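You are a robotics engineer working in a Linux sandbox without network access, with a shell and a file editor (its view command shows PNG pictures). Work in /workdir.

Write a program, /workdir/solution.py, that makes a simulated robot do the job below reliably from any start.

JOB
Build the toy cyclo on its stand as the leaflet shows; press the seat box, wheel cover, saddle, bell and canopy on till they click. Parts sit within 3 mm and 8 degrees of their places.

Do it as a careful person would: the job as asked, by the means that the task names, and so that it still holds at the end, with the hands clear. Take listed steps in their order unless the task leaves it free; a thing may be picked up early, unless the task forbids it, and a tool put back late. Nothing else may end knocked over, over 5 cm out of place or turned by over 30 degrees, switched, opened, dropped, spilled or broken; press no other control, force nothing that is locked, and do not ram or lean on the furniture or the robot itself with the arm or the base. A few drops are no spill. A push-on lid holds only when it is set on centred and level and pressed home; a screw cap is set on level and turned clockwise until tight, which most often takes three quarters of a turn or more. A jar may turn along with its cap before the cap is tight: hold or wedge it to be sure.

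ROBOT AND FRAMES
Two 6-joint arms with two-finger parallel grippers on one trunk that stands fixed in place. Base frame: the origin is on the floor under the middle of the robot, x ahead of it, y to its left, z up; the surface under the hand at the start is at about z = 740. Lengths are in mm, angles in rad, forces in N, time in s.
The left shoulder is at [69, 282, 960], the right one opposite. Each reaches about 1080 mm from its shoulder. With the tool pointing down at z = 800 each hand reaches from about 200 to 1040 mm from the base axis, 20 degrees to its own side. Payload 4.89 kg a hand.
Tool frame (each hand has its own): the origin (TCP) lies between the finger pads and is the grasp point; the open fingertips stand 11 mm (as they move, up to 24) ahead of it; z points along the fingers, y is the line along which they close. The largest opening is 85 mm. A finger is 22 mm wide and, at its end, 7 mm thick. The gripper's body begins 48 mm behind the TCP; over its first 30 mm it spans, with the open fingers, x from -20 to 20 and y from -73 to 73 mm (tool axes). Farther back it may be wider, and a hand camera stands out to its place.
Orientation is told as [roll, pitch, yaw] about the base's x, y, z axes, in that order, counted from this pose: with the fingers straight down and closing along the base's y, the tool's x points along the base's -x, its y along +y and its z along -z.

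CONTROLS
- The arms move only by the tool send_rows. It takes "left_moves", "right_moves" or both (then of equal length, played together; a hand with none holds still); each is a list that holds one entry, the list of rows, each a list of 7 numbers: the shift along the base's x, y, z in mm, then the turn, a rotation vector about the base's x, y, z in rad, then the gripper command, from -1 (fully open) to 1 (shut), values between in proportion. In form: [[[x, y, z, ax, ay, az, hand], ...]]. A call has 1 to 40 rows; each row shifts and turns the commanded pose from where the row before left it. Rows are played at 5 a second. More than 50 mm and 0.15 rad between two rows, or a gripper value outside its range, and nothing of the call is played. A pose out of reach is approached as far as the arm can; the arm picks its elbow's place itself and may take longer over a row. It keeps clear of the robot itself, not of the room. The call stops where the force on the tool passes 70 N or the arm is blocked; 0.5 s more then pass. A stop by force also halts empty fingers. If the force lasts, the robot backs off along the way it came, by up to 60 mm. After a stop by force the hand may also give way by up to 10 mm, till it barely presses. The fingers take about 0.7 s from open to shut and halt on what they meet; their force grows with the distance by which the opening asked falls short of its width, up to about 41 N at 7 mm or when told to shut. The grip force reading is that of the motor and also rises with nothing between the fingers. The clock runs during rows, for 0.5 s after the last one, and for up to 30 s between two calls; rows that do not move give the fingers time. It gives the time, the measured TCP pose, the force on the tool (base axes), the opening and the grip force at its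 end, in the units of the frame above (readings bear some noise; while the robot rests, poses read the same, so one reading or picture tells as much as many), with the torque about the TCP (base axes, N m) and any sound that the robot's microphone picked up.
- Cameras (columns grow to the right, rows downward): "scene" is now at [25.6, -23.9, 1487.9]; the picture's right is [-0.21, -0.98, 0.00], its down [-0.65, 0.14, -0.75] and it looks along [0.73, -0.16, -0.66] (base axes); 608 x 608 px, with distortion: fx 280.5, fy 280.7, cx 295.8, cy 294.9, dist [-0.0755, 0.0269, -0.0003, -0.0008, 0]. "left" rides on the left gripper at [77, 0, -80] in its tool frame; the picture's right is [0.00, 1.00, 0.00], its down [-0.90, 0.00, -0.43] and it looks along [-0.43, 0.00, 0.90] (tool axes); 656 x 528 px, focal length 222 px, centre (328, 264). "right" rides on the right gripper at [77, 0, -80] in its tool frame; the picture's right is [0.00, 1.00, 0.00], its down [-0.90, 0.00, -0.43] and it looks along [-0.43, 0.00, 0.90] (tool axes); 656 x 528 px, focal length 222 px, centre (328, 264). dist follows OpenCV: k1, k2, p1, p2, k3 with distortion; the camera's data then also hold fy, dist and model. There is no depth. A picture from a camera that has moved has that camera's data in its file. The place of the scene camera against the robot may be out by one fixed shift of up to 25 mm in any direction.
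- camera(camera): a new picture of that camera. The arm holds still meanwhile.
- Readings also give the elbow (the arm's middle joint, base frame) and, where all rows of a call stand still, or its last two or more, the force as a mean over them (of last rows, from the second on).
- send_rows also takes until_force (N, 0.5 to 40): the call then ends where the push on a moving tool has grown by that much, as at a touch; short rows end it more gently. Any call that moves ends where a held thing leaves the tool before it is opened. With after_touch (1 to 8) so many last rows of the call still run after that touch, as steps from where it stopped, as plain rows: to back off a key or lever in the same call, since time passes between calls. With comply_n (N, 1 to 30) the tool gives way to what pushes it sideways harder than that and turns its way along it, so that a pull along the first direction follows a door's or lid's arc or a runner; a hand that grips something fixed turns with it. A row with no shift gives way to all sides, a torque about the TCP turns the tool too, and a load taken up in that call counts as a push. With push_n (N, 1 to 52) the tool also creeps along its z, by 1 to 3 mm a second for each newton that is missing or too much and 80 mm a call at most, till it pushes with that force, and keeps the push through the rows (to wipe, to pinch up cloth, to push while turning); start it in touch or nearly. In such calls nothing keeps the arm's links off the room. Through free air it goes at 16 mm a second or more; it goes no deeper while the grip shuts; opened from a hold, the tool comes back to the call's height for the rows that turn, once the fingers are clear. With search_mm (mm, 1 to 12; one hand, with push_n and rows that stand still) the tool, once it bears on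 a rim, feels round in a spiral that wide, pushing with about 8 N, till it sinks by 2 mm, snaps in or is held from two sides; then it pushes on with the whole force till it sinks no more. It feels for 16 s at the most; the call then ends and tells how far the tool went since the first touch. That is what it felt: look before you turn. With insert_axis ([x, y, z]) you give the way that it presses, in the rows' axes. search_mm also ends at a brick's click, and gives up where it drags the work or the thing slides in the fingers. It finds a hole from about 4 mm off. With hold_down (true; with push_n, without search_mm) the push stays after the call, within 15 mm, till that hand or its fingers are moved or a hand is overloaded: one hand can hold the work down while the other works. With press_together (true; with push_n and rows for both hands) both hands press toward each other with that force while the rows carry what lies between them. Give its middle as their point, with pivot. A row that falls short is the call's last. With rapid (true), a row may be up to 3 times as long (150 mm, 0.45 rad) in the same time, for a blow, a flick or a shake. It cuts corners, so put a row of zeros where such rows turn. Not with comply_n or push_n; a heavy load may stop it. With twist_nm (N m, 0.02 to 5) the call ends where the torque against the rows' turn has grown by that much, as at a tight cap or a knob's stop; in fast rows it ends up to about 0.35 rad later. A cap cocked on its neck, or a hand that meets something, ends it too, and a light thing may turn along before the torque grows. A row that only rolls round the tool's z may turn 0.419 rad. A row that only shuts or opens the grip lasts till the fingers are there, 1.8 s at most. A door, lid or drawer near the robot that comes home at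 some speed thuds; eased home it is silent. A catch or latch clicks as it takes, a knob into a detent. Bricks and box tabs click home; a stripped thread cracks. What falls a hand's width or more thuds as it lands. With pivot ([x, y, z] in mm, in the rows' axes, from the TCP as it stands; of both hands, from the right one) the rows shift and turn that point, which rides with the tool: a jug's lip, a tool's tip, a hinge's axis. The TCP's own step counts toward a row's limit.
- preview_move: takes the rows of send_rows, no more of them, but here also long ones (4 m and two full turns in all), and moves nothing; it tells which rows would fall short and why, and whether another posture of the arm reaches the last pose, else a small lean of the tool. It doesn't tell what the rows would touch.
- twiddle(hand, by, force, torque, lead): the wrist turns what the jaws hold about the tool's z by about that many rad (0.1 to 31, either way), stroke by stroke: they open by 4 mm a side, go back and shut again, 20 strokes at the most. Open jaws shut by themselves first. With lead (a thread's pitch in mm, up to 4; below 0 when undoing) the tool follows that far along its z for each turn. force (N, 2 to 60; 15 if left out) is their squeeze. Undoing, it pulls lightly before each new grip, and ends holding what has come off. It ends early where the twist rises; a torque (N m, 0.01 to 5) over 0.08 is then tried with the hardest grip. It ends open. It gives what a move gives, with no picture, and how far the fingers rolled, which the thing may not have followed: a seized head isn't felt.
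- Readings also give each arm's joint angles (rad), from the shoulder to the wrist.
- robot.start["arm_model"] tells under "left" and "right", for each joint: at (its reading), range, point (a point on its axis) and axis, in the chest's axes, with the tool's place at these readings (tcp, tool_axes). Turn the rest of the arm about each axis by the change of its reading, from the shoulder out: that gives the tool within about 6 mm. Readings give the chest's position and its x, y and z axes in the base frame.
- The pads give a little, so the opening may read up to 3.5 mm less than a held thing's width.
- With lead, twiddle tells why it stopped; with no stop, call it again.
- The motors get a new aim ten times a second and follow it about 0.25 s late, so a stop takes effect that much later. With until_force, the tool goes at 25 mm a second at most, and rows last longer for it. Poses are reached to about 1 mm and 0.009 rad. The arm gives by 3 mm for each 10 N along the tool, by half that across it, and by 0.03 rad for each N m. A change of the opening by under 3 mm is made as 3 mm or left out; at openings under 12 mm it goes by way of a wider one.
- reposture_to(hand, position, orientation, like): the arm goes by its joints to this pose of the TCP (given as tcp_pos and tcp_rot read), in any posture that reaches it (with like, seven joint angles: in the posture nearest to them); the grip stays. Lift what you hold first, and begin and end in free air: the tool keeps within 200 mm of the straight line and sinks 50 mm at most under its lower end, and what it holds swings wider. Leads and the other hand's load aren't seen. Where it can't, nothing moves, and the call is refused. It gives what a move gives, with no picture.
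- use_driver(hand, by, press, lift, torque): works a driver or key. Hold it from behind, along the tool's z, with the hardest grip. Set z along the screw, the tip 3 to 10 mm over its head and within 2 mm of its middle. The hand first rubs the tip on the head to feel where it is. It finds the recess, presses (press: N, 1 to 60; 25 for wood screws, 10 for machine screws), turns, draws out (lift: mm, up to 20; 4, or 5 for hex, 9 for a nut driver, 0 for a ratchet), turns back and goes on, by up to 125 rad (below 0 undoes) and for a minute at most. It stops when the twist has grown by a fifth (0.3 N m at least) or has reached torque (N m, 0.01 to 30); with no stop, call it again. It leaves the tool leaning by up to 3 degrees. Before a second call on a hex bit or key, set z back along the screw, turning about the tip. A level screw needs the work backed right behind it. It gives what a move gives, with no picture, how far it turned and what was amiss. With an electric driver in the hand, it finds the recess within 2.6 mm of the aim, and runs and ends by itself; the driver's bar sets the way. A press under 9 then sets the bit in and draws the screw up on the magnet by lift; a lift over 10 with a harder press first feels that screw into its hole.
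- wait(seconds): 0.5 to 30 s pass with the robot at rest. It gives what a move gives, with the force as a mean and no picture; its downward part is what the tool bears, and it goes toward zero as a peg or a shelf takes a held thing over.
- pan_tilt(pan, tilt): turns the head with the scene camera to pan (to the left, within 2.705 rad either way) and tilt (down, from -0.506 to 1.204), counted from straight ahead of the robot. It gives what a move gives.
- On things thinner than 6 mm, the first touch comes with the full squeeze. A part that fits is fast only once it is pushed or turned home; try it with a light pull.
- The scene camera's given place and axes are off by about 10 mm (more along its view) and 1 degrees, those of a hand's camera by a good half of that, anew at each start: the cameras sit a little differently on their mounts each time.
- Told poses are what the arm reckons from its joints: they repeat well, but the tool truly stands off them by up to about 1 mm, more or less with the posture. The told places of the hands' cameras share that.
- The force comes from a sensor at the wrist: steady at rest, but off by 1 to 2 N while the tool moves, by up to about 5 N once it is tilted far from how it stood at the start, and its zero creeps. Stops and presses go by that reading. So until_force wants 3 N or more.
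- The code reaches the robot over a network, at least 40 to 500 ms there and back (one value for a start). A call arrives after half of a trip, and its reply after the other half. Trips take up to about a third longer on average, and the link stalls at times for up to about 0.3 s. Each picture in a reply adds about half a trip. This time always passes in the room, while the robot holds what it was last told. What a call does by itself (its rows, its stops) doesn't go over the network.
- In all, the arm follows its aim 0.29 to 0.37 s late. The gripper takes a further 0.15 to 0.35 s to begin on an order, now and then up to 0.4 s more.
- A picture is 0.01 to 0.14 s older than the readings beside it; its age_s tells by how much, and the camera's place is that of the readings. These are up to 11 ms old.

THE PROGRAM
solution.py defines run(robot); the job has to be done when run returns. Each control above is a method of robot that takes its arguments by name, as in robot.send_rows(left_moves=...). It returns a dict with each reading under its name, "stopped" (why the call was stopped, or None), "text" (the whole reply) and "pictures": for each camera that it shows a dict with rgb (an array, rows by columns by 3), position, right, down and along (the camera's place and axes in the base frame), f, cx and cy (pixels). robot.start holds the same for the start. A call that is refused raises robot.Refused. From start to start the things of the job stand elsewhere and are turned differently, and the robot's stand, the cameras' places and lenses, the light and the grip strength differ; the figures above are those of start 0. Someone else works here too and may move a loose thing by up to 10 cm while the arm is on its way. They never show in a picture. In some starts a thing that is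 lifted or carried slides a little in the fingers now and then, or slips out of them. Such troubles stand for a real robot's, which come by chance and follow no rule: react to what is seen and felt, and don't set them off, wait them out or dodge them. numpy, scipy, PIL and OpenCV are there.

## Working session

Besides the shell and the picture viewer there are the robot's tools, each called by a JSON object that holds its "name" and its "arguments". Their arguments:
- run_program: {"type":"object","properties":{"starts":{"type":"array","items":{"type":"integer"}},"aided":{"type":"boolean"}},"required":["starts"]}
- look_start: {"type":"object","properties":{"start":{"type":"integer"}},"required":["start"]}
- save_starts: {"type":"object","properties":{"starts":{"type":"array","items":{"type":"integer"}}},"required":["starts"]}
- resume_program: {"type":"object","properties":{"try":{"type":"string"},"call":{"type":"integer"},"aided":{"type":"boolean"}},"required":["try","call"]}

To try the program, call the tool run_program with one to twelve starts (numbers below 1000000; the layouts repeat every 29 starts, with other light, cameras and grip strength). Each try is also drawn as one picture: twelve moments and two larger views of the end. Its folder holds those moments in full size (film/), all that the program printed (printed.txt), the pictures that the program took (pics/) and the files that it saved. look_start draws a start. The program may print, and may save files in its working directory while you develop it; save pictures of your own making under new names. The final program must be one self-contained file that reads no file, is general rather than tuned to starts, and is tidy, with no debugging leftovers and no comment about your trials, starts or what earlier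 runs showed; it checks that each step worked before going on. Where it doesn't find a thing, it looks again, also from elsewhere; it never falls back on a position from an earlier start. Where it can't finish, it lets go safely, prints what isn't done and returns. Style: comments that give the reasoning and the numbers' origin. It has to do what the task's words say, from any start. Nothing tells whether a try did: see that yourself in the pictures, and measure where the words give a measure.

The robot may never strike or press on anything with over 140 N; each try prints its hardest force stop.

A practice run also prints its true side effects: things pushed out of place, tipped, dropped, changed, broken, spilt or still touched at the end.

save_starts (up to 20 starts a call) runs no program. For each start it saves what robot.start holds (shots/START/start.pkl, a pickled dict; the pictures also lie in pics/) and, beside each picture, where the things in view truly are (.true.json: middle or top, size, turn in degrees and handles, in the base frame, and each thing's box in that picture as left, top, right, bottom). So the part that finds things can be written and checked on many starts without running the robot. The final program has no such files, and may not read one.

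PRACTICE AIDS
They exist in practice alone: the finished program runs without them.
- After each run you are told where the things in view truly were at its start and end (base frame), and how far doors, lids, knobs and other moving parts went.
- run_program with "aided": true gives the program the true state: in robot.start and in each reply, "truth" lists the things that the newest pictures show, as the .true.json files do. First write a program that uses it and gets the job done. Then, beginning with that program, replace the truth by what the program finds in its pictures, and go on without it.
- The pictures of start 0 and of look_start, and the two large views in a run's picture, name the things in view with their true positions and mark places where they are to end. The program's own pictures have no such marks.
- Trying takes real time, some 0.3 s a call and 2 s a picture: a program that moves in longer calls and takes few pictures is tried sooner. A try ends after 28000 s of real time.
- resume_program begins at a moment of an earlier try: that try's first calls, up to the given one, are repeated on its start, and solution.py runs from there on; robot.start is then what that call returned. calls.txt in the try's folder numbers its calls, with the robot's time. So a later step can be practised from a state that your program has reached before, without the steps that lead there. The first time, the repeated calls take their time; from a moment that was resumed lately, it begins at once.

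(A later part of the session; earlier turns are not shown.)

```bash
cd /workdir; cat src/f_arm.py
```

```text
# ----------------------------------------------------------------------------
# Arms
# ----------------------------------------------------------------------------

CAMERA_IN_TOOL = np.array([77.0, 0.0, -80.0])
FULL_OPENING = 85.0
LINK_RADIUS = 62.0
SAFE_Z = TABLE_Z + 320  # the fingertips pass 40 mm above the leaflet


def fingertip(opening):
    """How far the tips stand ahead of the TCP: 11 to 24 mm, swung on links of 57 mm."""
    return 11 + 0.935 * (np.sqrt(57.15 ** 2 - (opening / 2 - 4.9) ** 2) - 43.05)


@functools.cache
def hand_solids(opening, with_body=True):
    """The gripper in the tool's axes; its own camera sees only the fingers and the palm."""
    half, tip, share = opening / 2, fingertip(opening), opening / FULL_OPENING
    knuckle_y, knuckle_z = 55 + 8 * share, -67 - 21 * share
    links = np.array([(half + 0.5, tip - 38), (half + 13, tip - 37), (half + 30, tip - 44), (half + 33, tip - 50),
                      (knuckle_y + 7, knuckle_z), (knuckle_y, knuckle_z - 8), (30, -97), (6, -80)])
    links = links[ConvexHull(links).vertices]
    solids = [prism([(21, -48), (40, -80), (38, -100), (-38, -100), (-40, -80), (-21, -48)], 0, -22, 22, "hand")]
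    for side in (1, -1):
        solids += [box(-11, 11, side * half, side * (half + 7), tip - 38, tip, "hand"),
                   box(-8, 8, side * (half + 7), side * (half + 12.5), tip - 40, tip - 6, "hand"),
                   prism(links * (side, 1), 0, -19.5, 19.5, "hand")]
    if with_body:  # wrist, camera and the connector opposite it
        solids += [rod(2, 0, 0, 41, -210, -92, "hand", sides=10), box(38, 101, -16, 16, -126, -78, "hand"),
                   box(-63, -30, -18, 18, -122, -80, "hand")]
    return solids


def line(A, B, step=40.0):
    """Poses on the straight way from A to B, one for each row; a row may turn by 0.15 rad."""
    distance, angle = gap(A, B)
    count = int(max(distance / step, angle / 0.13)) + 1
    return [between(A, B, k / count) for k in range(1, count + 1)]


@functools.cache
def hand_in_view(opening):
    """What the hand hides from its camera, with a millimetre to spare."""
    solids = []
    for s in hand_solids(opening, False):
        grown = s.corners + np.sign(s.corners - s.middle) * (1.0, 0.5, 1.0)
        solids.append(Solid(*np.split(grown, 2), "hand"))
    return Shape(solids, step=10)


class Trouble(Exception):
    """A step didn't work."""


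class Arm:
    """One arm: its readings, its kinematics and plain moves."""

    def __init__(self, robot, side, sounds):
        self.robot, self.side, self.sounds = robot, side, sounds
        model = robot.start["arm_model"][side]
        point, axis = np.array(model["point"]), np.array(model["axis"])
        flat = np.eye(3) - np.outer(axis[1], axis[1])
        wrist = point[5] + axis[5] * ((point[6] - point[5]) @ axis[5])
        self.base = point[0] + robot.start["chest position"]
        self.outside = np.sign(self.base[1])
        self.sense = np.sign(axis[0][2])  # the left arm mirrors the right
        self.upper, self.fore = norm((point[3] - point[1]) @ flat), norm((point[4] - point[3]) @ flat)
        self.link, self.offset = norm((wrist - point[4]) @ flat), (wrist - point[0]) @ axis[1]
        self.tool_length = norm(model["tcp"] - wrist)
        # Stay clear of the joints' stops, and of a stretched elbow or wrist, where the arm is unsteady.
        self.limits = np.delete(model["range"], 2, 0) + (0.08, -0.08)
        self.limits[2, 0], self.limits[4] = 0.35, (0.5, np.pi - 0.5)
        self.home = pose((400, self.outside * 490, SAFE_Z), TOOL_DOWN)
        self.parked_twin = cKDTree(self.skeleton(self.home) * (1, -1, 1))
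        self.mount = np.eye(4)
        self.grip = -1.0
        self.read(robot.start)

    def listen(self, reply):
        self.sounds += re.findall("snap|pop|thud", str(reply.get("heard")).replace("click", "snap"))
        return reply

    def read(self, reply):
        turn = Rotation.from_euler("xyz", reply[f"{self.side}_tcp_rot"]).as_matrix()
        self.tool = pose(reply[f"{self.side}_tcp_pos"], turn @ TOOL_DOWN)
        self.opening = reply[f"{self.side}_grip_width"]
        return self.listen(reply)

    def joints(self, T, slack=0.0):
        """The joint angles (elbow up) for a pose of the tool; None if out of reach."""
        ahead = T[:3, 2]
        wrist = T[:3, 3] - self.tool_length * ahead - self.base
        span = np.hypot(wrist[0], wrist[1])
        if span < abs(self.offset) + 60:
            return None
        pan = np.arctan2(wrist[1], wrist[0]) - np.arcsin(self.offset / span)
        outward, sideways = rot(pan * Z).T[:2]
        link = unit(np.cross(ahead, sideways))
        r, z = (wrist - self.link * link) @ np.c_[outward, Z]
        cosine = (r * r + z * z - self.upper ** 2 - self.fore ** 2) / (2 * self.upper * self.fore)
        if abs(cosine) >= 1 + 0.1 * slack:
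            return None
        cosine = np.clip(cosine, -1, 1)
        elbow = np.arccos(cosine)
        shoulder = np.arctan2(r, z) - np.arctan2(self.fore * np.sin(elbow), self.upper + self.fore * cosine)
        roll = np.arctan2(link @ T[:3, 1], -link @ T[:3, 0])
        q = np.array([self.sense * pan, shoulder, elbow, shoulder + elbow + np.arctan2(link[2], link @ outward),
                      np.arccos(np.clip(self.sense * ahead @ sideways, -1, 1)), self.sense * roll])
        return q if (q > self.limits[:, 0] - slack).all() and (q < self.limits[:, 1] + slack).all() else None

    def posture(self, q):
        """The tool's pose at joint angles q, and the corners of the arm's line from shoulder to wrist."""
        pan = rot(self.sense * q[0] * Z)
        bent = pan @ rot((q[1] + q[2] - q[3]) * Y)
        aside = self.offset * pan[:, 1]
        links = [aside, self.upper * pan @ rot(q[1] * Y) @ Z, -aside, self.fore * pan @ rot((q[1] + q[2]) * Y) @ Z,
                 aside, self.link * bent[:, 0]]
        corners = self.base + np.cumsum(links, axis=0)
        axes = bent @ rot(self.sense * (np.pi / 2 - q[4]) * X) @ TOOL_DOWN @ rot(self.sense * q[5] * Z)
        return pose(corners[-1] + self.tool_length * axes[:, 2], axes), corners

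    def spine(self, T):
        """Points along the arm as far as the hand's root; the links lie within LINK_RADIUS of them."""
        q = self.joints(T, slack=0.4)
        if q is None:
            return None
        corners = np.vstack([self.posture(q)[1], apply(T, -170 * Z)])
        return np.vstack([np.linspace(a, b, int(norm(b - a) / 45) + 2) for a, b in itertools.pairwise(corners)])

    def skeleton(self, T):
        return np.vstack([self.spine(T), apply(T, [CAMERA_IN_TOOL, -60 * Z, 0 * Z])])

    def passes(self, T, other, spare=10):
        """Whether the arm at T keeps clear of the other one, given as a tree of its skeleton."""
        return other.query(self.skeleton(T))[0].min() > 2 * LINK_RADIUS + spare

    def swing(self, A, B):
        """Poses from A to B with all joints turning evenly, which keeps them within their ranges."""
        a, b = self.joints(A, slack=0.4), self.joints(B, slack=0.4)
        coarse = [self.posture(q)[0] for q in np.linspace(a, b, 9)]
        count = int(8 * max(max(np.divide(gap(*pair), (42, 0.13))) for pair in itertools.pairwise(coarse))) + 1
        return [self.posture(q)[0] for q in np.linspace(a, b, count + 1)[1:]]

    def send(self, rows, **options):
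        """Plays rows; tells whether they ended at the touch that was asked for."""
        rows = [[*map(float, row), self.grip] for row in rows]
        try:
            stopped = self.read(self.robot.send_rows(**{f"{self.side}_moves": [rows]}, **options))["stopped"]
        except self.robot.Refused as refusal:
            raise Trouble(str(refusal)) from refusal
        if stopped and ("until_force" not in options or "left the tool" in stopped):
            raise Trouble(stopped)
        return bool(stopped)

    def follow(self, poses, **options):
        rows = [np.r_[B[:3, 3] - A[:3, 3], rotvec(B[:3, :3] @ A[:3, :3].T)]
                for A, B in itertools.pairwise([self.tool] + poses)]
        return any(self.send(rows[first:first + 40], **options) for first in range(0, len(rows), 40))

    def move(self, T, step=40.0, **options):
        return self.follow(line(self.tool, T, step), **options)

    def bear_down(self, force, **options):
        """Pushes straight down, however the tool is tilted; a slanting push would lever parts off."""
        self.send(np.zeros((4, 6)), push_n=force, insert_axis=[0, 0, -1], **options)

    def set_opening(self, opening):
        self.grip = float(np.clip(1 - 2 * opening / FULL_OPENING, -1, 1))
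        self.send(np.zeros((2, 6)))

    def look(self):
        view = View(self.listen(self.robot.camera(camera=self.side))["pictures"][self.side], self.side)
        view.mount, view.hand = self.mount, [(hand_in_view(round(self.opening)), self.tool)]
        return view
```

```bash
cd /workdir; sed -n 1,420p src/h_job.py
```

```text
# ----------------------------------------------------------------------------
# The job
# ----------------------------------------------------------------------------

# x, y and forward pitch of the survey's pictures; each sees about 480 mm along x and 1000 along y.
SURVEY = {"left": [(520, 100, 0), (760, 100, 0.2), (760, 380, 0.2), (520, 380, 0)],
          "right": [(520, -170, 0), (760, -170, 0.2), (760, -480, 0.2), (520, -480, 0)]}
SURVEY_OFFSETS = ((0, 0), (-60, -50), (40, 50))  # what one survey misses, the next sees from elsewhere
# Plainly coloured things first: what is known can't be mistaken for the next thing.
SEARCH_ORDER = ("leaflet", "loaded rack", "frame", "wheel cover", "seat pad", "canopy", "handlebar",
                "backrest", "seat box", "saddle", "footrest", "bell")
MOUNT_SHIFT, MOUNT_TURN = (4, 4, 8), 0.012  # how far a hand camera may sit from its told place
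REGRASP_COST = 1.5  # as bad as a tilt of 35 degrees
ENTRY = PEG_HEIGHT + 3  # a part this far above its place is just clear of the pegs
LANDING = 9.2  # this far above its place rests a part that has missed its pegs or its grooves
CLICK_TRAVEL = 0.8  # a push fit rests about this far above its place till it clicks
PUSHES = (8, 12, 16, 22, 30, 40, 52)  # N; push fits take 5 to 45
# Where and how hard to hold the cyclo's front down: on the seat box before its square peg, or over the backrest.
COUNTERHOLDS = {"seat box": ((-22, 0, 27.8), 25), "canopy": (CLICKING["canopy"], 36)}
FORK_WIDTH, COVER_WIDTH = 39.8, 46.8  # of the cyclo's rear, without and with the wheel cover
REAR_LIFTED = 3.1 * DEG  # the frame's tilt when it rests on top of the stand's rear peg
BACKREST_TOE = np.array([22.1, 0, 44])  # the foot's front edge, over which the canopy's weight tips it
ATTEMPTS = 20  # steps for one part; one that has fallen on its back takes four


class Load:
    """The part in a hand."""

    def __init__(self, name, hop, T):
        self.name, self.hop, self.arm, self.width = name, hop, hop.arm, hop.arm.opening
        # The pads centre the part and turn it square to them; it keeps only its place in their plane.
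        off = inv(self.arm.tool) @ T @ hop.grasp.tool
        self.settled = pose(off[:3, 3] * (1, 0, 1), rot(rotvec(off) * Y)) @ inv(hop.grasp.tool)
        self.grip = self.settled  # its pose in the tool's axes: as last measured, and as it lay before that
        self.has_slid = False
        self.recognised = True

    @property
    def pose(self):
        return self.arm.tool @ self.grip

    def move(self, T, **options):
        return self.arm.move(T @ inv(self.grip), **options)

    def correct_height(self, by):
        """One picture tells little of a slide along its line of sight; a height that was felt tells the rest."""
        sight = apply(self.grip, SHAPES[self.name].middle) - CAMERA_IN_TOOL
        self.grip = self.settled = shifted(self.grip, sight * by / min(self.arm.tool[2, :3] @ sight, -0.5 * norm(sight)))


class Job:
    def __init__(self, robot):
        self.sounds = []  # heard during the present step
        self.arms = [Arm(robot, side, self.sounds) for side in ("left", "right")]
        self.poses = {}  # of all that is known
        self.table = None  # the sides of an area that surely is table
        self.load = None
        self.placed = []  # the parts that sit in their places
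        self.clicked = []
        self.suspects = []  # clicked parts of which one has popped off again, the likeliest first
        self.presses = dict.fromkeys(CLICKING, 0)
        self.doubtful = False  # whether the cyclo is due for an inspection
        self.sagging = None  # the canopy's pose while it hangs forward
        self.lost = {}  # parts that have strayed: where each was last, and whether it has fallen
        self.reachable = {}  # the poses at which loose parts were last checked for being hemmed in
        self.tried = {name: [] for name in PLACES}  # grasps

    def other(self, arm):
        return self.arms[arm is self.arms[0]]

    def arm_for(self, point):
        """The nearer hand of those that reach a point from straight above."""
        tools = [pose(point + up * Z, TOOL_DOWN) for up in (20, 130)]
        return min(self.arms, key=lambda arm: (any(arm.joints(T) is None for T in tools), norm(arm.tool[:3, 3] - point)))

    def without(self, name):
        return {other: T for other, T in self.poses.items() if other != name}

    def room(self, without=None):
        return Room(self.without(without))

    def place(self, name):
        return self.poses["stand"] @ pose(CYCLO_ON_STAND + PLACES[name], AXLE_AT_REST if name in IN_RACK else np.eye(3))

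    def in_rack(self, name):
        return name in IN_RACK and offset(name, self.poses[name], self.poses["rack"] @ IN_RACK[name])[0] < 8

    def freedom(self, name, shift):
        """How a thing may differ from its pose; one in the rack can slide and turn on its axle."""
        T = self.poses[name]
        if name in self.placed:
            return Freedom([name], 1.5, 0.03, pose(apply(T, SHAPES[name].middle)))
        if self.in_rack(name):
            return Freedom([name], (0.7, 2, 0.7), (0.01, 0.05, 0.02), T)
        return loose_freedom(name, T, shift)

    # ---- Moving ------------------------------------------------------------

    def travel(self, arm, goal):
        load = self.load if self.load and self.load.arm is arm else None
        way = self.room(load and load.name).way(arm, goal, self.other(arm), load and (SHAPES[load.name], load.grip))
        if way is None:
            raise Trouble(f"no free way for the {arm.side} arm")
        if load:  # at half speed, so that a part that slips out doesn't fly or roll far
            way = [T for A, B in itertools.pairwise([arm.tool] + way) for T in (between(A, B, 0.5), B)]
        arm.follow(way)

    def park(self, arm):
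        if gap(arm.tool, arm.home)[0] > 20:
            self.travel(arm, arm.home)

    def look_at(self, arm, point, distance, yaw):
        """A picture of a point, from straight above if the arm reaches there, else from nearer the shoulder."""
        outward = unit((point - arm.base) * (1, 1, 0))
        room = self.room()
        for pitch, more in itertools.product((0, 0.25, 0.5, 0.75), (0, 60)):
            axes = rot(pitch * np.cross(outward, Z)) @ rot(yaw * Z) @ TOOL_DOWN
            T = pose(point + axes @ (40, 0, -distance - more), axes)  # aslant, so that the sides show too
            if arm.joints(T) is not None and room.way(arm, T, self.other(arm)):
                self.travel(arm, T)
                return [arm.look()]
        return []

    def look_round(self, point, distance, yaws):
        """Pictures of a point from several sides, by the nearer hand."""
        arm = min(self.arms, key=lambda a: norm(a.base - point))
        self.park(self.other(arm))
        arm.set_opening(FULL_OPENING)
        return [view for yaw in yaws for view in self.look_at(arm, point, distance, yaw)]

    # ---- Looking -----------------------------------------------------------

    def survey(self, by):
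        """Pictures of the whole table, taken above all that can stand on it."""
        views = []
        for arm in self.arms[::-1]:
            arm.move(pose((460, arm.outside * 490, SAFE_Z), TOOL_DOWN))
        for arm in self.arms:
            for x, y, pitch in SURVEY[arm.side]:
                arm.move(pose((x + by[0], y + by[1], SAFE_Z), rot(-pitch * Y) @ TOOL_DOWN))
                views.append(arm.look())
        return views

    def canvases(self, views):
        return [Canvas(view, self.poses) for view in views]

    def calibrate(self, views, names, reaches):
        """Fits the cameras' mounts together with the named things."""
        for view in views:
            view.mount = next(arm.mount for arm in self.arms if arm.side == view.side)
        mounts = [Freedom([view for view in views if view.side == arm.side], MOUNT_SHIFT, MOUNT_TURN) for arm in self.arms]
        self.poses.update(fit(views, {name: self.poses[name] for name in names},
                              mounts + [self.freedom(name, 8) for name in names], reaches)[0])
        for arm, mount in zip(self.arms, mounts):
            arm.mount = arm.mount @ mount.motion

    def recognise(self, canvases, name, fallen=False):
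        """Searches pictures for a thing, first in the ways in which it is likely to lie; tells whether it was found."""
        rests, expected = resting_poses(name), []
        if name not in PLACES:
            trials = [(rests[:1], False)] * 2  # the search is a random one
        elif fallen:  # it may even have fallen into place
            trials = [(rests, True)]
            expected = [self.place(name)] + ([self.poses["rack"] @ IN_RACK[name]] if name in IN_RACK else [])
        else:  # only the saddle is laid out on its side
            trials = [(rests[:1], False), (rests, False)][name == "saddle":]
        for sides, tumbled in trials:
            seen = find(canvases, name, self.without(name), sides, tumbled, expected)
            if seen and seen.plausible:
                if name == "loaded rack":
                    self.poses.update({"rack": seen.pose} | {part: seen.pose @ T for part, T in IN_RACK.items()})
                else:
                    self.poses[name] = seen.pose
                return True
        return False

    def take_stock(self):
        """Finds everything, and measures how the hand cameras truly sit."""
        missing = list(SEARCH_ORDER)
        for by in SURVEY_OFFSETS:
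            views = self.survey(by)
            if "stand" not in self.poses:
                # The stand is large enough to be found before the cameras are calibrated.
                seen = find(self.canvases(views), "stand", {}, resting_poses("stand")[:1])
                if not seen:
                    continue
                self.poses["stand"] = seen.pose
                self.calibrate(views, ["stand"], (14, 9, 5, 3))
            canvases = self.canvases(views)
            if not self.recognise(canvases, "stand"):
                del self.poses["stand"]
                continue
            missing = [name for name in missing if not self.recognise(canvases, name)]
            if not missing:
                break
        if not {"stand", "leaflet", "rack"} <= set(self.poses):
            raise Trouble("the stand, the rack or the leaflet isn't to be seen")
        self.table = ConvexHull(self.room().points[:, :2]).equations
        # Only pictures with the hand turned tell a shifted camera from a shifted table.
        middle = apply(self.poses["stand"], SHAPES["stand"].middle)
        for arm in self.arms[::-1]:
            self.park(self.other(arm))
            for yaw in (1.5, -1.5):
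                views += self.look_at(arm, middle, 130, yaw)
        self.calibrate(views, [name for name in self.poses if name != "leaflet"], (10, 6, 3, 2))

    def lose(self, name, fallen):
        self.lost[name] = apply(self.poses.pop(name), SHAPES[name].middle), fallen
        if name in self.placed:
            self.placed.remove(name)

    def take_roll(self, canvases, names, fallen):
        """Counts as lost those of the named parts that show neither their borders nor their paints; gives them."""
        views = [canvas.view for canvas in canvases]
        support = fit(views, self.poses, [self.freedom(name, 2.5) for name in names], (6, 4, 2))[1] if names else {}
        doubted = [name for name in names if support[name].share < 0.33 and support[name].borders > 30]
        gone = [name for name in doubted
                if sighting(canvases, name, self.without(name), self.poses[name], self.freedom(name, 2.5)).paint_share < 0.25]
        for name in gone:
            self.lose(name, fallen)
        return gone

    def near(self, point, reach):
        return [name for name in PLACES if name in self.poses and norm(self.poses[name][:3, 3] - point) < reach]

    def seek_at(self, name, point, fallen):
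        """Looks closely for a part round a point; tells whether it was found."""
        spot = np.r_[point[:2], TABLE_Z + 20]
        canvases = self.canvases(self.look_round(spot, 190, (1.4, 0, -1.4)))
        if not (canvases and self.recognise(canvases, name, fallen)):
            return False
        self.lost.pop(name, None)
        if fallen:  # it may have knocked others over
            spared = {name} | {"canopy"} & set(self.placed)  # which may sag, and is looked at in the end
            self.take_roll(canvases, [other for other in self.near(spot, 200) if other not in spared], True)
        return True

    def seek(self, name):
        """Looks for a part that isn't where it was: round that place, then all over the table."""
        last, fallen = self.lost.get(name, (None, False))
        if last is not None and self.seek_at(name, last, fallen):
            return
        for by in SURVEY_OFFSETS:
            for arm in self.arms:
                self.park(arm)
                arm.set_opening(FULL_OPENING)
            seen = find(self.canvases(self.survey(by)), name, self.poses, resting_poses(name), True)
            if seen and self.seek_at(name, apply(seen.pose, SHAPES[name].middle), True):
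                return
            if seen and seen.plausible:
                self.poses[name] = seen.pose
                self.lost.pop(name, None)
                return
        raise Trouble(f"the {name} isn't to be seen")

    def review(self, view, name):
        """Checks in a close picture that a part and its neighbours lie as planned; someone may have moved one."""
        canvases, planned, known = self.canvases([view]), self.poses[name], self.without(name)
        stands = upright(planned) and planned[2, 3] < resting_poses(name)[0][2, 3] + 3
        if self.in_rack(name) or offset(name, planned, self.place(name))[0] < 3:
            seen = sighting(canvases, name, known, planned, self.freedom(name, 2.5))
        elif stands:
            seen = find(canvases, name, known, resting_poses(name)[:1], False, [planned])
        else:
            canvases[0].narrow_to(apply(planned, SHAPES[name].middle), SHAPES[name].radius + 10)
            seen = find(canvases, name, known, resting_poses(name), True, [planned])
        distance, angle = offset(name, seen.pose, planned)
        if seen.paint_share + seen.support.share > 0.6:
            self.poses[name] = most_alike(name, seen.pose, planned)
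        if self.poses[name] is planned or distance > 15 or angle > 0.6:  # one picture may not tell its ends apart
            self.lose(name, not stands)
            raise Trouble(f"the {name} isn't where it was")
        neighbours = [other for other in self.near(view.camera[:3, 3], 330) if other != name and other not in self.placed]
        if gone := self.take_roll(canvases, neighbours, False):
            raise Trouble(f"not where it was: {', '.join(gone)}")
        if distance > 3 or angle > 0.1:
            raise Trouble(f"the {name} lies otherwise than planned")

    def sight(self, view, name, T, freedom, reaches):
        """Fits a part together with the cyclo so far. Gives its pose, how its base seems shifted, and its support.

        That shift holds the arm's own error of up to 1 mm, which so drops out, and the parts' play on their pegs.
        """
        base, built = SITS_ON[name], [other for other in self.placed if other != name]
        here = pose(self.place(name)[:3, 3])
        freedoms = [freedom, Freedom(["stand"] + built, 1.0, 0.002, here),
                    Freedom(built, (0.5, 0.5, 0), (0, 0, 0.004), here)]
        if base in ("handlebar", "backrest"):
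            freedoms.append(Freedom([base], (0.5, 0.5, 0), (0, 0, 0.02), here))
        poses, support = fit([view], {**self.poses, name: T}, freedoms, reaches)
        return poses[name], poses[base] @ inv(self.poses[base]), support[name]

    def measure_grip(self):
        """Measures how the part lies in the fingers, where it may have slid; gives its base's seeming shift."""
        load, view = self.load, self.load.arm.look()
        tool, down = load.arm.tool, -way_out(load.arm.tool)
        settled = tool @ load.settled

        def supposing(T, spread):
            sliding = Freedom([load.name], (spread, 0.5, spread), (0.01, 0.005 + 0.007 * spread, 0.01), tool)
            return self.sight(view, load.name, T, sliding, (8, 5, 3, 2) if spread > 1 else (5, 3, 2))

        def merit(fitted):
            """Parts slide down; seldom do they go aside by more than 2 mm or turn by more than 2 degrees."""
            slide = fitted[0] @ inv(settled)
            aside = (apply(slide, tool[:3, 3]) - tool[:3, 3]) @ np.cross(tool[:3, 1], down)
            odd = np.log1p(np.square((aside / 2, norm(rotvec(slide)) / (2 * DEG)))).sum()
            return fitted[2].evidence - 0.08 * odd * fitted[2].borders

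        T, shift, support = still = supposing(settled, 0.7)
        if support.share < 0.8:
            canvas = Canvas(view, self.without(load.name))
            canvas.explain(self.without(load.name))
            guesses = [settled, *search_between_pads(canvas, load.name, settled, tool, down)]
            slid = max((supposing(guess, 3) for guess in guesses), key=merit)
            T, shift, support = slid if merit(slid) > merit(still) + 3 + 0.05 * support.borders else still
        load.grip, load.recognised = inv(tool) @ T, support.share > 0.25 or support.borders < 15
        if T is not still[0]:
            load.has_slid |= offset(load.name, load.grip, load.settled)[0] > 2
            load.settled = load.grip
        return shift

    def check_seat(self, view, name):
        """Makes sure that a part that was let go sits in its place."""
        place = self.poses[name]
        toe = apply(self.poses["stand"], CYCLO_ON_STAND + BACKREST_TOE)
        guesses = [turned(place, -sag * DEG * place[:3, 1], toe) for sag in ((0, 3, 6) if name == "canopy" else (0,))]
        resting = [Freedom([name], 2, 0.04, pose(apply(T, SHAPES[name].middle))) for T in guesses]
        T, shift, support = max((self.sight(view, name, *guess, (6, 4, 2)) for guess in zip(guesses, resting)),
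                                key=lambda fitted: fitted[2].evidence)
        distance, angle = offset(name, T, shift @ place)
        if name == "canopy" and support.share > 0.5 and distance < 14:
            forward = (apply(shift @ place, SHAPES[name].middle) - apply(T, SHAPES[name].middle)) @ place[:3, 0]
            self.sagging = T if forward > 2.5 else None
        elif distance > 4 or angle > 7 * DEG or "thud" in self.sounds:
            self.lose(name, True)
        else:
            self.take_roll(self.canvases([view]), [name], True)
        if name not in self.placed:
            raise Trouble(f"the {name} doesn't sit in its place")

    # ---- Planning ----------------------------------------------------------

    def free_spots(self, name, room):
        """Three places for setting a part down: roomy, near, and apart from each other."""
        grid = np.mgrid[380:800:25, -400:400:25].reshape(2, -1).T
        grid = grid[(grid @ self.table[:, :2].T + self.table[:, 2]).max(1) < -SHAPES[name].radius / 2]
        free = np.minimum(cKDTree(room.points[:, :2]).query(grid)[0] - min(SHAPES[name].radius, 65), 70)
        score = free - 0.05 * norm(grid - self.poses[name][:2, 3]) - 0.05 * norm(grid - (550, 0))
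        spots = []
        for k in np.argsort(-score):
            if free[k] > 12 and len(spots) < 3 and all(norm(grid[k] - spot) > 150 for spot in spots):
                spots.append(grid[k])
        return spots

    def hemmed_in(self):
        """A loose part that will be much harder to reach once the parts before it are on the cyclo, or None."""
        later = dict(self.poses)
        for name in PLACES:
            T = later.pop(name, None)
            if T is not None and name not in self.placed and name not in IN_RACK and self.reachable.get(name) is not T:
                self.reachable[name] = T
                then = Room(later).best_hop(self.arms, name, T, [T])
                if not then or then.cost > 4:
                    if self.room(without=name).best_hop(self.arms, name, T, [T], then.cost - 3 if then else np.inf):
                        return name
            later[name] = self.place(name)
        return None

    def plan(self, name, aside):
        """The next carry of a part: straight to its place if a good grasp serves both ends, unless it is to go aside."""
        room, start = self.room(without=name), self.poses[name]
        goals = [self.place(name) @ same for same in SAME_AFTER[name]]
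        spots, rests = self.free_spots(name, room), resting_poses(name)

        def best_hop(start, ends, worst=np.inf, rough=False):
            return room.best_hop(self.arms, name, start, ends, worst, ends is goals, self.tried[name], rough)

        def on_spots(poses):
            poses = [pose((*spot, 0), rot(k * np.pi / 4 * Z)) @ T for spot in spots for k in range(8) for T in poses]
            return [T for T in poses if room.clearance(SHAPES[name].solids, T)[0] > 12]

        def by_way_of_standing(start, worst=np.inf):
            """A carry that stands the part upright, from where it can be put on; wheels go into their rack."""
            if name in IN_RACK:
                ends = [self.poses["rack"] @ IN_RACK[name] @ same @ pose(axes=rot(k * np.pi / 6 * Y))
                        for same in SAME_AFTER[name] for k in range(12)]
            else:
                ends = on_spots(rests[:1])
            while ends and (hop := best_hop(start, ends, worst - 1.2)):
                if best_hop(hop.end.part, goals, worst - hop.cost):
                    return hop
                ends = [end for end in ends if end is not hop.end.part]
            return None

        def by_way_of_leaning(start, worst=np.inf):
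            """A carry that sets the part on an edge, from where it falls upright."""
            return name not in IN_RACK and best_hop(start, on_spots(leaning(name, rests[0])), worst - 1.2)

        if name in ROUND and not upright(start):
            # How it is spun doesn't matter, so it counts as being spun as in its place.
            start = self.poses[name] = most_alike(name, start, goals[0])
        direct = None if aside else best_hop(start, goals)
        if direct and self.in_rack(name) and direct.cost < 9:  # only a crank that hangs askew gains by another hop
            return direct
        worst = direct.cost - REGRASP_COST if direct else np.inf
        if hop := by_way_of_standing(start, worst) or start[2, 2] < 0.9 and by_way_of_leaning(start, worst) or direct:
            return hop
        # Hemmed in or upside down: first into the open, on the side that it lies on if that will do.
        for lean, rest in itertools.product((False, True), sorted(rests, key=lambda rest: -rest[2, :3] @ start[2, :3])):
            hop = best_hop(start, on_spots(leaning(name, rest) if lean else [rest]))
            for end in on_spots([rest]) if hop else ():
                if (hop := hop if lean else best_hop(start, [end])) and (by_way_of_standing(end) or by_way_of_leaning(end)):
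                    return hop
        for above in (0, 8):  # the fingers may reach below it
            if hop := best_hop(start, on_spots([shifted(on_table(name, start), above * Z)]), rough=True):
                return hop
        self.lose(name, True)  # perhaps it was seen wrongly
```

```bash
cd /workdir; sed -n 420,790p src/h_job.py
```

```text
        self.lose(name, True)  # perhaps it was seen wrongly
        raise Trouble(f"no grasp reaches the {name}")

    # ---- Handling ----------------------------------------------------------

    def approach(self, hop):
        """Brings the open hand over a part; gives a picture of it."""
        arm, tool = hop.arm, hop.start.part @ hop.grasp.tool
        self.park(self.other(arm))
        if hop.start.opening > arm.opening and self.room().clearance(hand_solids(round(hop.start.opening)), arm.tool)[0] < 5:
            self.park(arm)  # there is room to open
        arm.set_opening(hop.start.opening)
        self.travel(arm, shifted(tool, LOOK_BACK * hop.start.out))
        return arm.look()

    def grasp(self, name, hop, T):
        """Goes down round the part at T, has a last look from there, and shuts the fingers."""
        arm, tool = hop.arm, T @ hop.grasp.tool
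        arm.move(shifted(tool, 50 * hop.start.out))
        try:
            if arm.move(tool, step=5, until_force=5):
                raise Trouble(f"the fingers met something on their way to the {name}")
            if name not in self.placed:
                fitted, support = fit([arm.look()], self.poses, [self.freedom(name, 1.5)], (5, 3, 2))
                if support[name].share > 0.33:
                    T = most_alike(name, fitted[name], T)
                if gap(arm.tool, T @ hop.grasp.tool)[0] > 0.8:
                    arm.move(T @ hop.grasp.tool)
            arm.set_opening(0)
            if not (arm.opening > 1.5 if hop.grasp.rough else -3.5 < arm.opening - hop.grasp.width < 2):
                raise Trouble(f"the fingers closed to {arm.opening:.0f} mm, not {hop.grasp.width:.0f}, on the {name}")
        except Trouble:
            self.back_out(arm, hop.start.opening, hop.start.out)
            raise
        self.load = Load(name, hop, T)

    def back_out(self, arm, opening, out):
        arm.set_opening(opening)
        arm.move(shifted(arm.tool, LOOK_BACK * out), step=15)

    def let_go(self, stop):
        load, self.load = self.load, None
        self.poses[load.name] = stop.part
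        self.back_out(load.arm, stop.opening, stop.out)

    def carry_over(self, goal):
        """Lifts the held part clear and carries it over a goal; gives its height there."""
        load, room = self.load, self.room(without=self.load.name)
        if not self.in_rack(load.name) and (by := room.sidestep(load)).any():
            load.move(shifted(load.pose, 2 * Z))
            load.move(shifted(load.pose, by), step=5, until_force=8)
        load.move(shifted(load.pose, room.rise(load.name, load.pose) * Z), step=12)
        height = room.rise(load.name, goal)
        self.travel(load.arm, shifted(goal, height * Z) @ inv(load.grip))
        return height

    def set_down(self, stop):
        name, rough = self.load.name, self.load.hop.grasp.rough
        self.carry_over(stop.part)
        if not rough:
            self.measure_grip()
        self.load.move(shifted(stop.part, 10 * Z), step=8, until_force=5)
        self.load.move(shifted(stop.part, -1.5 * Z), step=1, until_force=3)
        self.let_go(stop)
        if rough or not upright(stop.part) and not self.in_rack(name):
            self.lose(name, True)  # it may have rolled or tipped

    def line_up(self, place, height):
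        """Brings the held part just over its pegs; gives its place as this arm sees it."""
        load = self.load
        for _ in range(4):
            seen = self.measure_grip() @ place
            if not load.recognised:
                raise Trouble(f"the {load.name} isn't recognised in the fingers")
            distance, angle = gap(load.pose, shifted(seen, height * Z))
            load.move(shifted(seen, height * Z))
            entry = ENTRY + 3 * load.has_slid
            if height != entry:
                height = entry
                load.move(shifted(seen, height * Z), step=6, until_force=5)
            elif distance < 1.5 and angle < 1.5 * DEG:
                break
        return seen

    def lower(self, seen):
        """Lowers the held part onto its pegs; tells whether it went on."""
        load = self.load
        for force in (4, 6):  # the first touch may be a peg's chamfer
            load.move(shifted(seen, CLICK_TRAVEL * (load.name in CLICKING) * Z), step=1.5, until_force=force)
            above = (load.pose - seen)[2, 3]
            if above < 3:
                break
        else:
            if load.has_slid:
                load.correct_height(LANDING - above)
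            return False
        if load.name == "bell" and load.has_slid:  # it is too small to be measured surely; only its click is proof
            self.push(load.arm, 22)
            return "snap" in self.sounds
        return True

    def put_on(self, stop):
        """Puts the held part in its place; if it lands on top of its pegs, tries a little aside."""
        name, arm = self.load.name, self.load.arm
        height = self.carry_over(stop.part)
        for aside in ((0, 0), (0, 0), (1.2, 0), (-1.2, 0), (0, 1.2), (0, -1.2)):
            seen = self.line_up(shifted(stop.part, (*aside, 0)), height)
            if self.lower(seen):
                break
            height = ENTRY + 6
            self.load.move(shifted(seen, height * Z), step=6)
        else:
            self.doubtful = "frame" in self.placed
            raise Trouble(f"the {name} doesn't go onto its pegs")
        if name == "canopy":  # let go, it would tip forward; the grip bears 30 N along the pads
            self.push(arm, 30)
            self.wedge_backrest(seen)
        self.placed.append(name)
        self.let_go(stop)
        self.check_seat(arm.look(), name)

    def pinch_rear(self):
        """Pinches the cyclo at the single wheel's axle, if there is room.

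        That brings the frame over its rear post, and centres the axle, which is just as long as the fork is wide.
        A millimetre off centre, the wheel's hub lies under the cover's foot, and the cover pops off again.
        """
        width, height = (COVER_WIDTH, 20) if "wheel cover" in self.placed else (FORK_WIDTH, -5)
        tips = self.poses["stand"] @ pose(CYCLO_ON_STAND + PLACES["single wheel"] + height * Z)
        arm = self.arm_for(tips[:3, 3])
        tools = [tips @ pose(fingertip(width) * Z, rot(yaw * Z) @ TOOL_DOWN) for yaw in (0, np.pi)]
        tools = [T for T in tools if self.room().clearance(hand_solids(round(width + 16)), T)[0] > 2]
        if not tools:
            return
        tool = min(tools, key=lambda T: gap(T, arm.tool)[1])
        self.park(self.other(arm))
        arm.set_opening(width + 16)
        self.travel(arm, shifted(tool, LOOK_BACK * Z))
        if not arm.move(tool, step=5, until_force=5):
            arm.set_opening(width - 3)
        self.back_out(arm, width + 16, Z)

    def wedge_backrest(self, seen):
        """Twists the held canopy, so that the backrest's foot wedges between its two pegs.

        Left loose, the backrest tips forward under the canopy's weight, by the 4 degrees that its
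        play allows, and that puts the canopy 6 mm out. The play takes up 1 degree of the twist,
        and the arm's give the rest.
        """
        self.load.arm.bear_down(4)
        T = turned(seen, -3 * DEG * Z, apply(seen, CLICKING["canopy"]))
        # Half a millimetre forward and aside keeps the canopy's middle where it belongs.
        self.load.move(shifted(T, seen[:3, :3] @ (-0.6, -0.5, 0) + (self.load.pose - seen)[2, 3] * Z))

    def right_canopy(self):
        place = self.poses["canopy"]
        hop = self.room(without="canopy").best_hop(self.arms, "canopy", place, [place], final=True)
        if not hop:
            raise Trouble("no grasp reaches the canopy")
        self.check_seat(self.approach(hop), "canopy")
        if self.sagging is not None:
            self.grasp("canopy", hop, self.sagging)
            try:
                seen = self.measure_grip() @ place
                self.load.move(seen, step=2)
                self.wedge_backrest(seen)
            finally:
                self.let_go(hop.end)
            self.check_seat(hop.arm.look(), "canopy")

    def has_snapped(self):
        return self.sounds[-1:] == ["snap"]

    def push(self, arm, most):
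        """Raises the push step by step till the click."""
        for force in PUSHES:
            if force <= most and not self.has_snapped():
                arm.bear_down(force)

    def touch(self, arm, name, point):
        """Sets the shut fingertips on a point of a part, their narrow side along the cyclo."""
        axes = [self.poses["stand"][:3, :3] @ rot(yaw * Z) @ TOOL_DOWN for yaw in (np.pi / 2, -np.pi / 2)]
        tool = pose(apply(self.place(name), point) + fingertip(0) * Z, min(axes, key=lambda a: a[0, 0]))
        arm.set_opening(0)
        self.travel(arm, shifted(tool, 25 * Z))
        arm.move(shifted(tool, 12 * Z))
        if not arm.move(shifted(tool, -4 * Z), step=1.5, until_force=3) or (arm.tool - tool)[2, 3] > 6:
            self.lose(name, True)
            raise Trouble(f"the {name} isn't felt at its height")

    def press_home(self, name):
        """Presses a part with the fingertips till it clicks; if it has popped off before, with all force."""
        arm = self.arm_for(apply(self.place(name), CLICKING[name]))
        pressing = []
        try:
            if name == "wheel cover":
                # It lies 63 mm behind the stand's rear post, so a push on it would lever the frame's front up.
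                holder = min(self.arms, key=lambda a: a.outside * self.poses["stand"][1, 0])
                arm = self.other(holder)
                self.park(arm)
                pressing.append(holder)
                held = "canopy" if "canopy" in self.placed else "seat box"
                point, force = COUNTERHOLDS[held]
                self.touch(holder, held, point)
                holder.bear_down(force, hold_down=True)
            else:
                self.park(self.other(arm))
            pressing.append(arm)
            self.touch(arm, name, CLICKING[name])
            self.push(arm, max(PUSHES))
            if self.presses[name] and self.has_snapped():
                arm.bear_down(max(PUSHES))
        finally:
            for one in reversed(pressing):
                if one.tool[2, 3] < SAFE_Z - 60:
                    one.move(shifted(one.tool, 60 * Z), step=12)
        if name in self.suspects and not self.sounds:  # it had stayed fast
            self.suspects.remove(name)
            return
        self.presses[name] += 1
        if "snap" not in self.sounds or name == "canopy":
            arm.set_opening(FULL_OPENING)
            self.check_seat(arm.look(), name)
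        if not self.has_snapped():
            raise Trouble(f"the {name} isn't fast")

    def take_off(self, name):
        """Lays a part aside that won't get fast, for a fresh start."""
        self.presses[name] = 0
        self.placed.remove(name)
        self.carry(name, aside=True)

    def carry(self, name, aside=False):
        """One carry of a part toward its place."""
        self.clicked = [other for other in self.clicked if other != name]
        self.suspects = [other for other in self.suspects if other != name]
        hop = self.plan(name, aside)
        if name == "wheel cover" and hop.final:
            self.pinch_rear()
        self.tried[name].append(hop.grasp)
        self.review(self.approach(hop), name)
        self.grasp(name, hop, self.poses[name])
        self.put_on(hop.end) if hop.final else self.set_down(hop.end)

    def empty_hand(self):
        """After a trouble: a part that is still held goes back to where it came from."""
        load, arm = self.load, self.load.arm
        arm.send(np.zeros((3, 6)))
        if arm.opening > max(load.width - 4, 1):
            self.set_down(load.hop.start)
        else:
            self.poses[load.name], self.load = load.pose, None
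            self.lose(load.name, True)
            arm.move(shifted(arm.tool, LOOK_BACK * way_out(arm.tool)), step=15)

    # ---- The whole ---------------------------------------------------------

    def box_is_covered(self):
        return any(SITS_ON[name] == "seat box" for name in self.placed)

    def undone(self):
        """The parts that need a step, in order. A covered seat box can only be pressed through the canopy."""
        due = [name for name in PLACES if name not in self.placed or name in CLICKING and name not in self.clicked
               or name == "canopy" and self.sagging is not None]
        return (due + self.suspects if self.box_is_covered() else self.suspects + due) + ["frame"] * self.doubtful

    def advance(self, name):
        """The next step for a part."""
        if self.load:
            self.empty_hand()
        elif self.lost or name not in self.poses:
            self.seek(next(iter(self.lost), name))
        elif self.doubtful:
            self.inspect()
        elif name not in self.placed:
            distance, angle = offset(name, self.poses[name], self.place(name))
            if distance < (9 if name == "canopy" else 2.5) and angle < (7 if name == "canopy" else 4) * DEG:
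                self.poses[name] = self.place(name)
                self.placed.append(name)
            elif early := self.hemmed_in():
                self.carry(early, aside=True)
            else:
                self.carry(name)
        elif name == "canopy" and name in self.clicked and self.sagging is not None:
            self.right_canopy()
        elif self.presses[name] < 3 or name == "seat box" and self.box_is_covered():
            self.press_home(name)
        else:
            self.take_off(name)

    def book_sounds(self, name):
        """A snap has fastened the part in hand; a pop doesn't tell which part it has freed."""
        for sound in self.sounds:
            if sound == "pop":
                likeliest = [name] * (name in self.clicked) + ["canopy"] * self.box_is_covered() + self.clicked[::-1]
                self.suspects = [one for one in dict.fromkeys(likeliest) if one != "seat box" or not self.box_is_covered()]
            elif sound == "snap" and name in CLICKING and name not in self.clicked:
                self.clicked.append(name)
            elif sound == "snap":
                self.suspects = []
        self.sounds.clear()

    def cyclo_tilt(self, views):
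        """How far the cyclo is tilted about the stand's front post."""
        post = self.poses["stand"] @ pose(CYCLO_ON_STAND * Z)
        fits = []
        for tilt in (0, REAR_LIFTED):
            poses = {name: turned(self.poses[name], -tilt * post[:3, 1], post[:3, 3]) for name in self.placed}
            freedoms = [Freedom(self.placed, 1, (0.005, 0.02, 0.02), post), Freedom(["stand"] + self.placed, 1, 0.002, post)]
            poses, support = fit(views, self.poses | poses, freedoms)
            fits.append((sum(one.evidence for one in support.values()), -rotvec(inv(poses["stand"]) @ poses["frame"])[1]))
        return max(fits)[1]

    def inspect(self):
        """A look at the whole cyclo from both sides."""
        views = self.look_round(apply(self.place("frame"), (70, 0, 60)), 150, (0, 3))
        if not views:
            raise Trouble("no hand gets a view of the cyclo")
        if self.cyclo_tilt(views) > REAR_LIFTED / 2:
            self.pinch_rear()
            raise Trouble("the cyclo's rear was off its post")
        self.doubtful = False
        if "canopy" in self.placed:
            self.check_seat(views[0], "canopy")
        self.take_roll(self.canvases(views), [name for name in self.placed if name != "canopy"], True)

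    def build(self):
        self.take_stock()
        steps = dict.fromkeys(PLACES, 0)
        while undone := self.undone():
            name = undone[0]
            steps[name] += 1
            if steps[name] > ATTEMPTS:
                raise Trouble(f"gave up on the {name}")
            try:
                try:
                    self.advance(name)
                finally:
                    self.book_sounds(name)
                if name != "frame" and not self.undone():
                    self.doubtful = True
            except Trouble as trouble:
                print(f"{name}: {trouble}")

    def withdraw(self):
        """Sets down what is still held and takes both hands clear."""
        for step in [self.empty_hand] * bool(self.load) + [functools.partial(self.park, arm) for arm in self.arms]:
            try:
                step()
            except Trouble as trouble:
                print(trouble)


def run(robot):
    job = Job(robot)
    try:
        job.build()
    except Trouble as trouble:
        print(trouble)
    if job.table is not None:
        job.withdraw()
    print(f"Not done: {', '.join(job.undone())}." if job.undone() else "The cyclo is built.")
```

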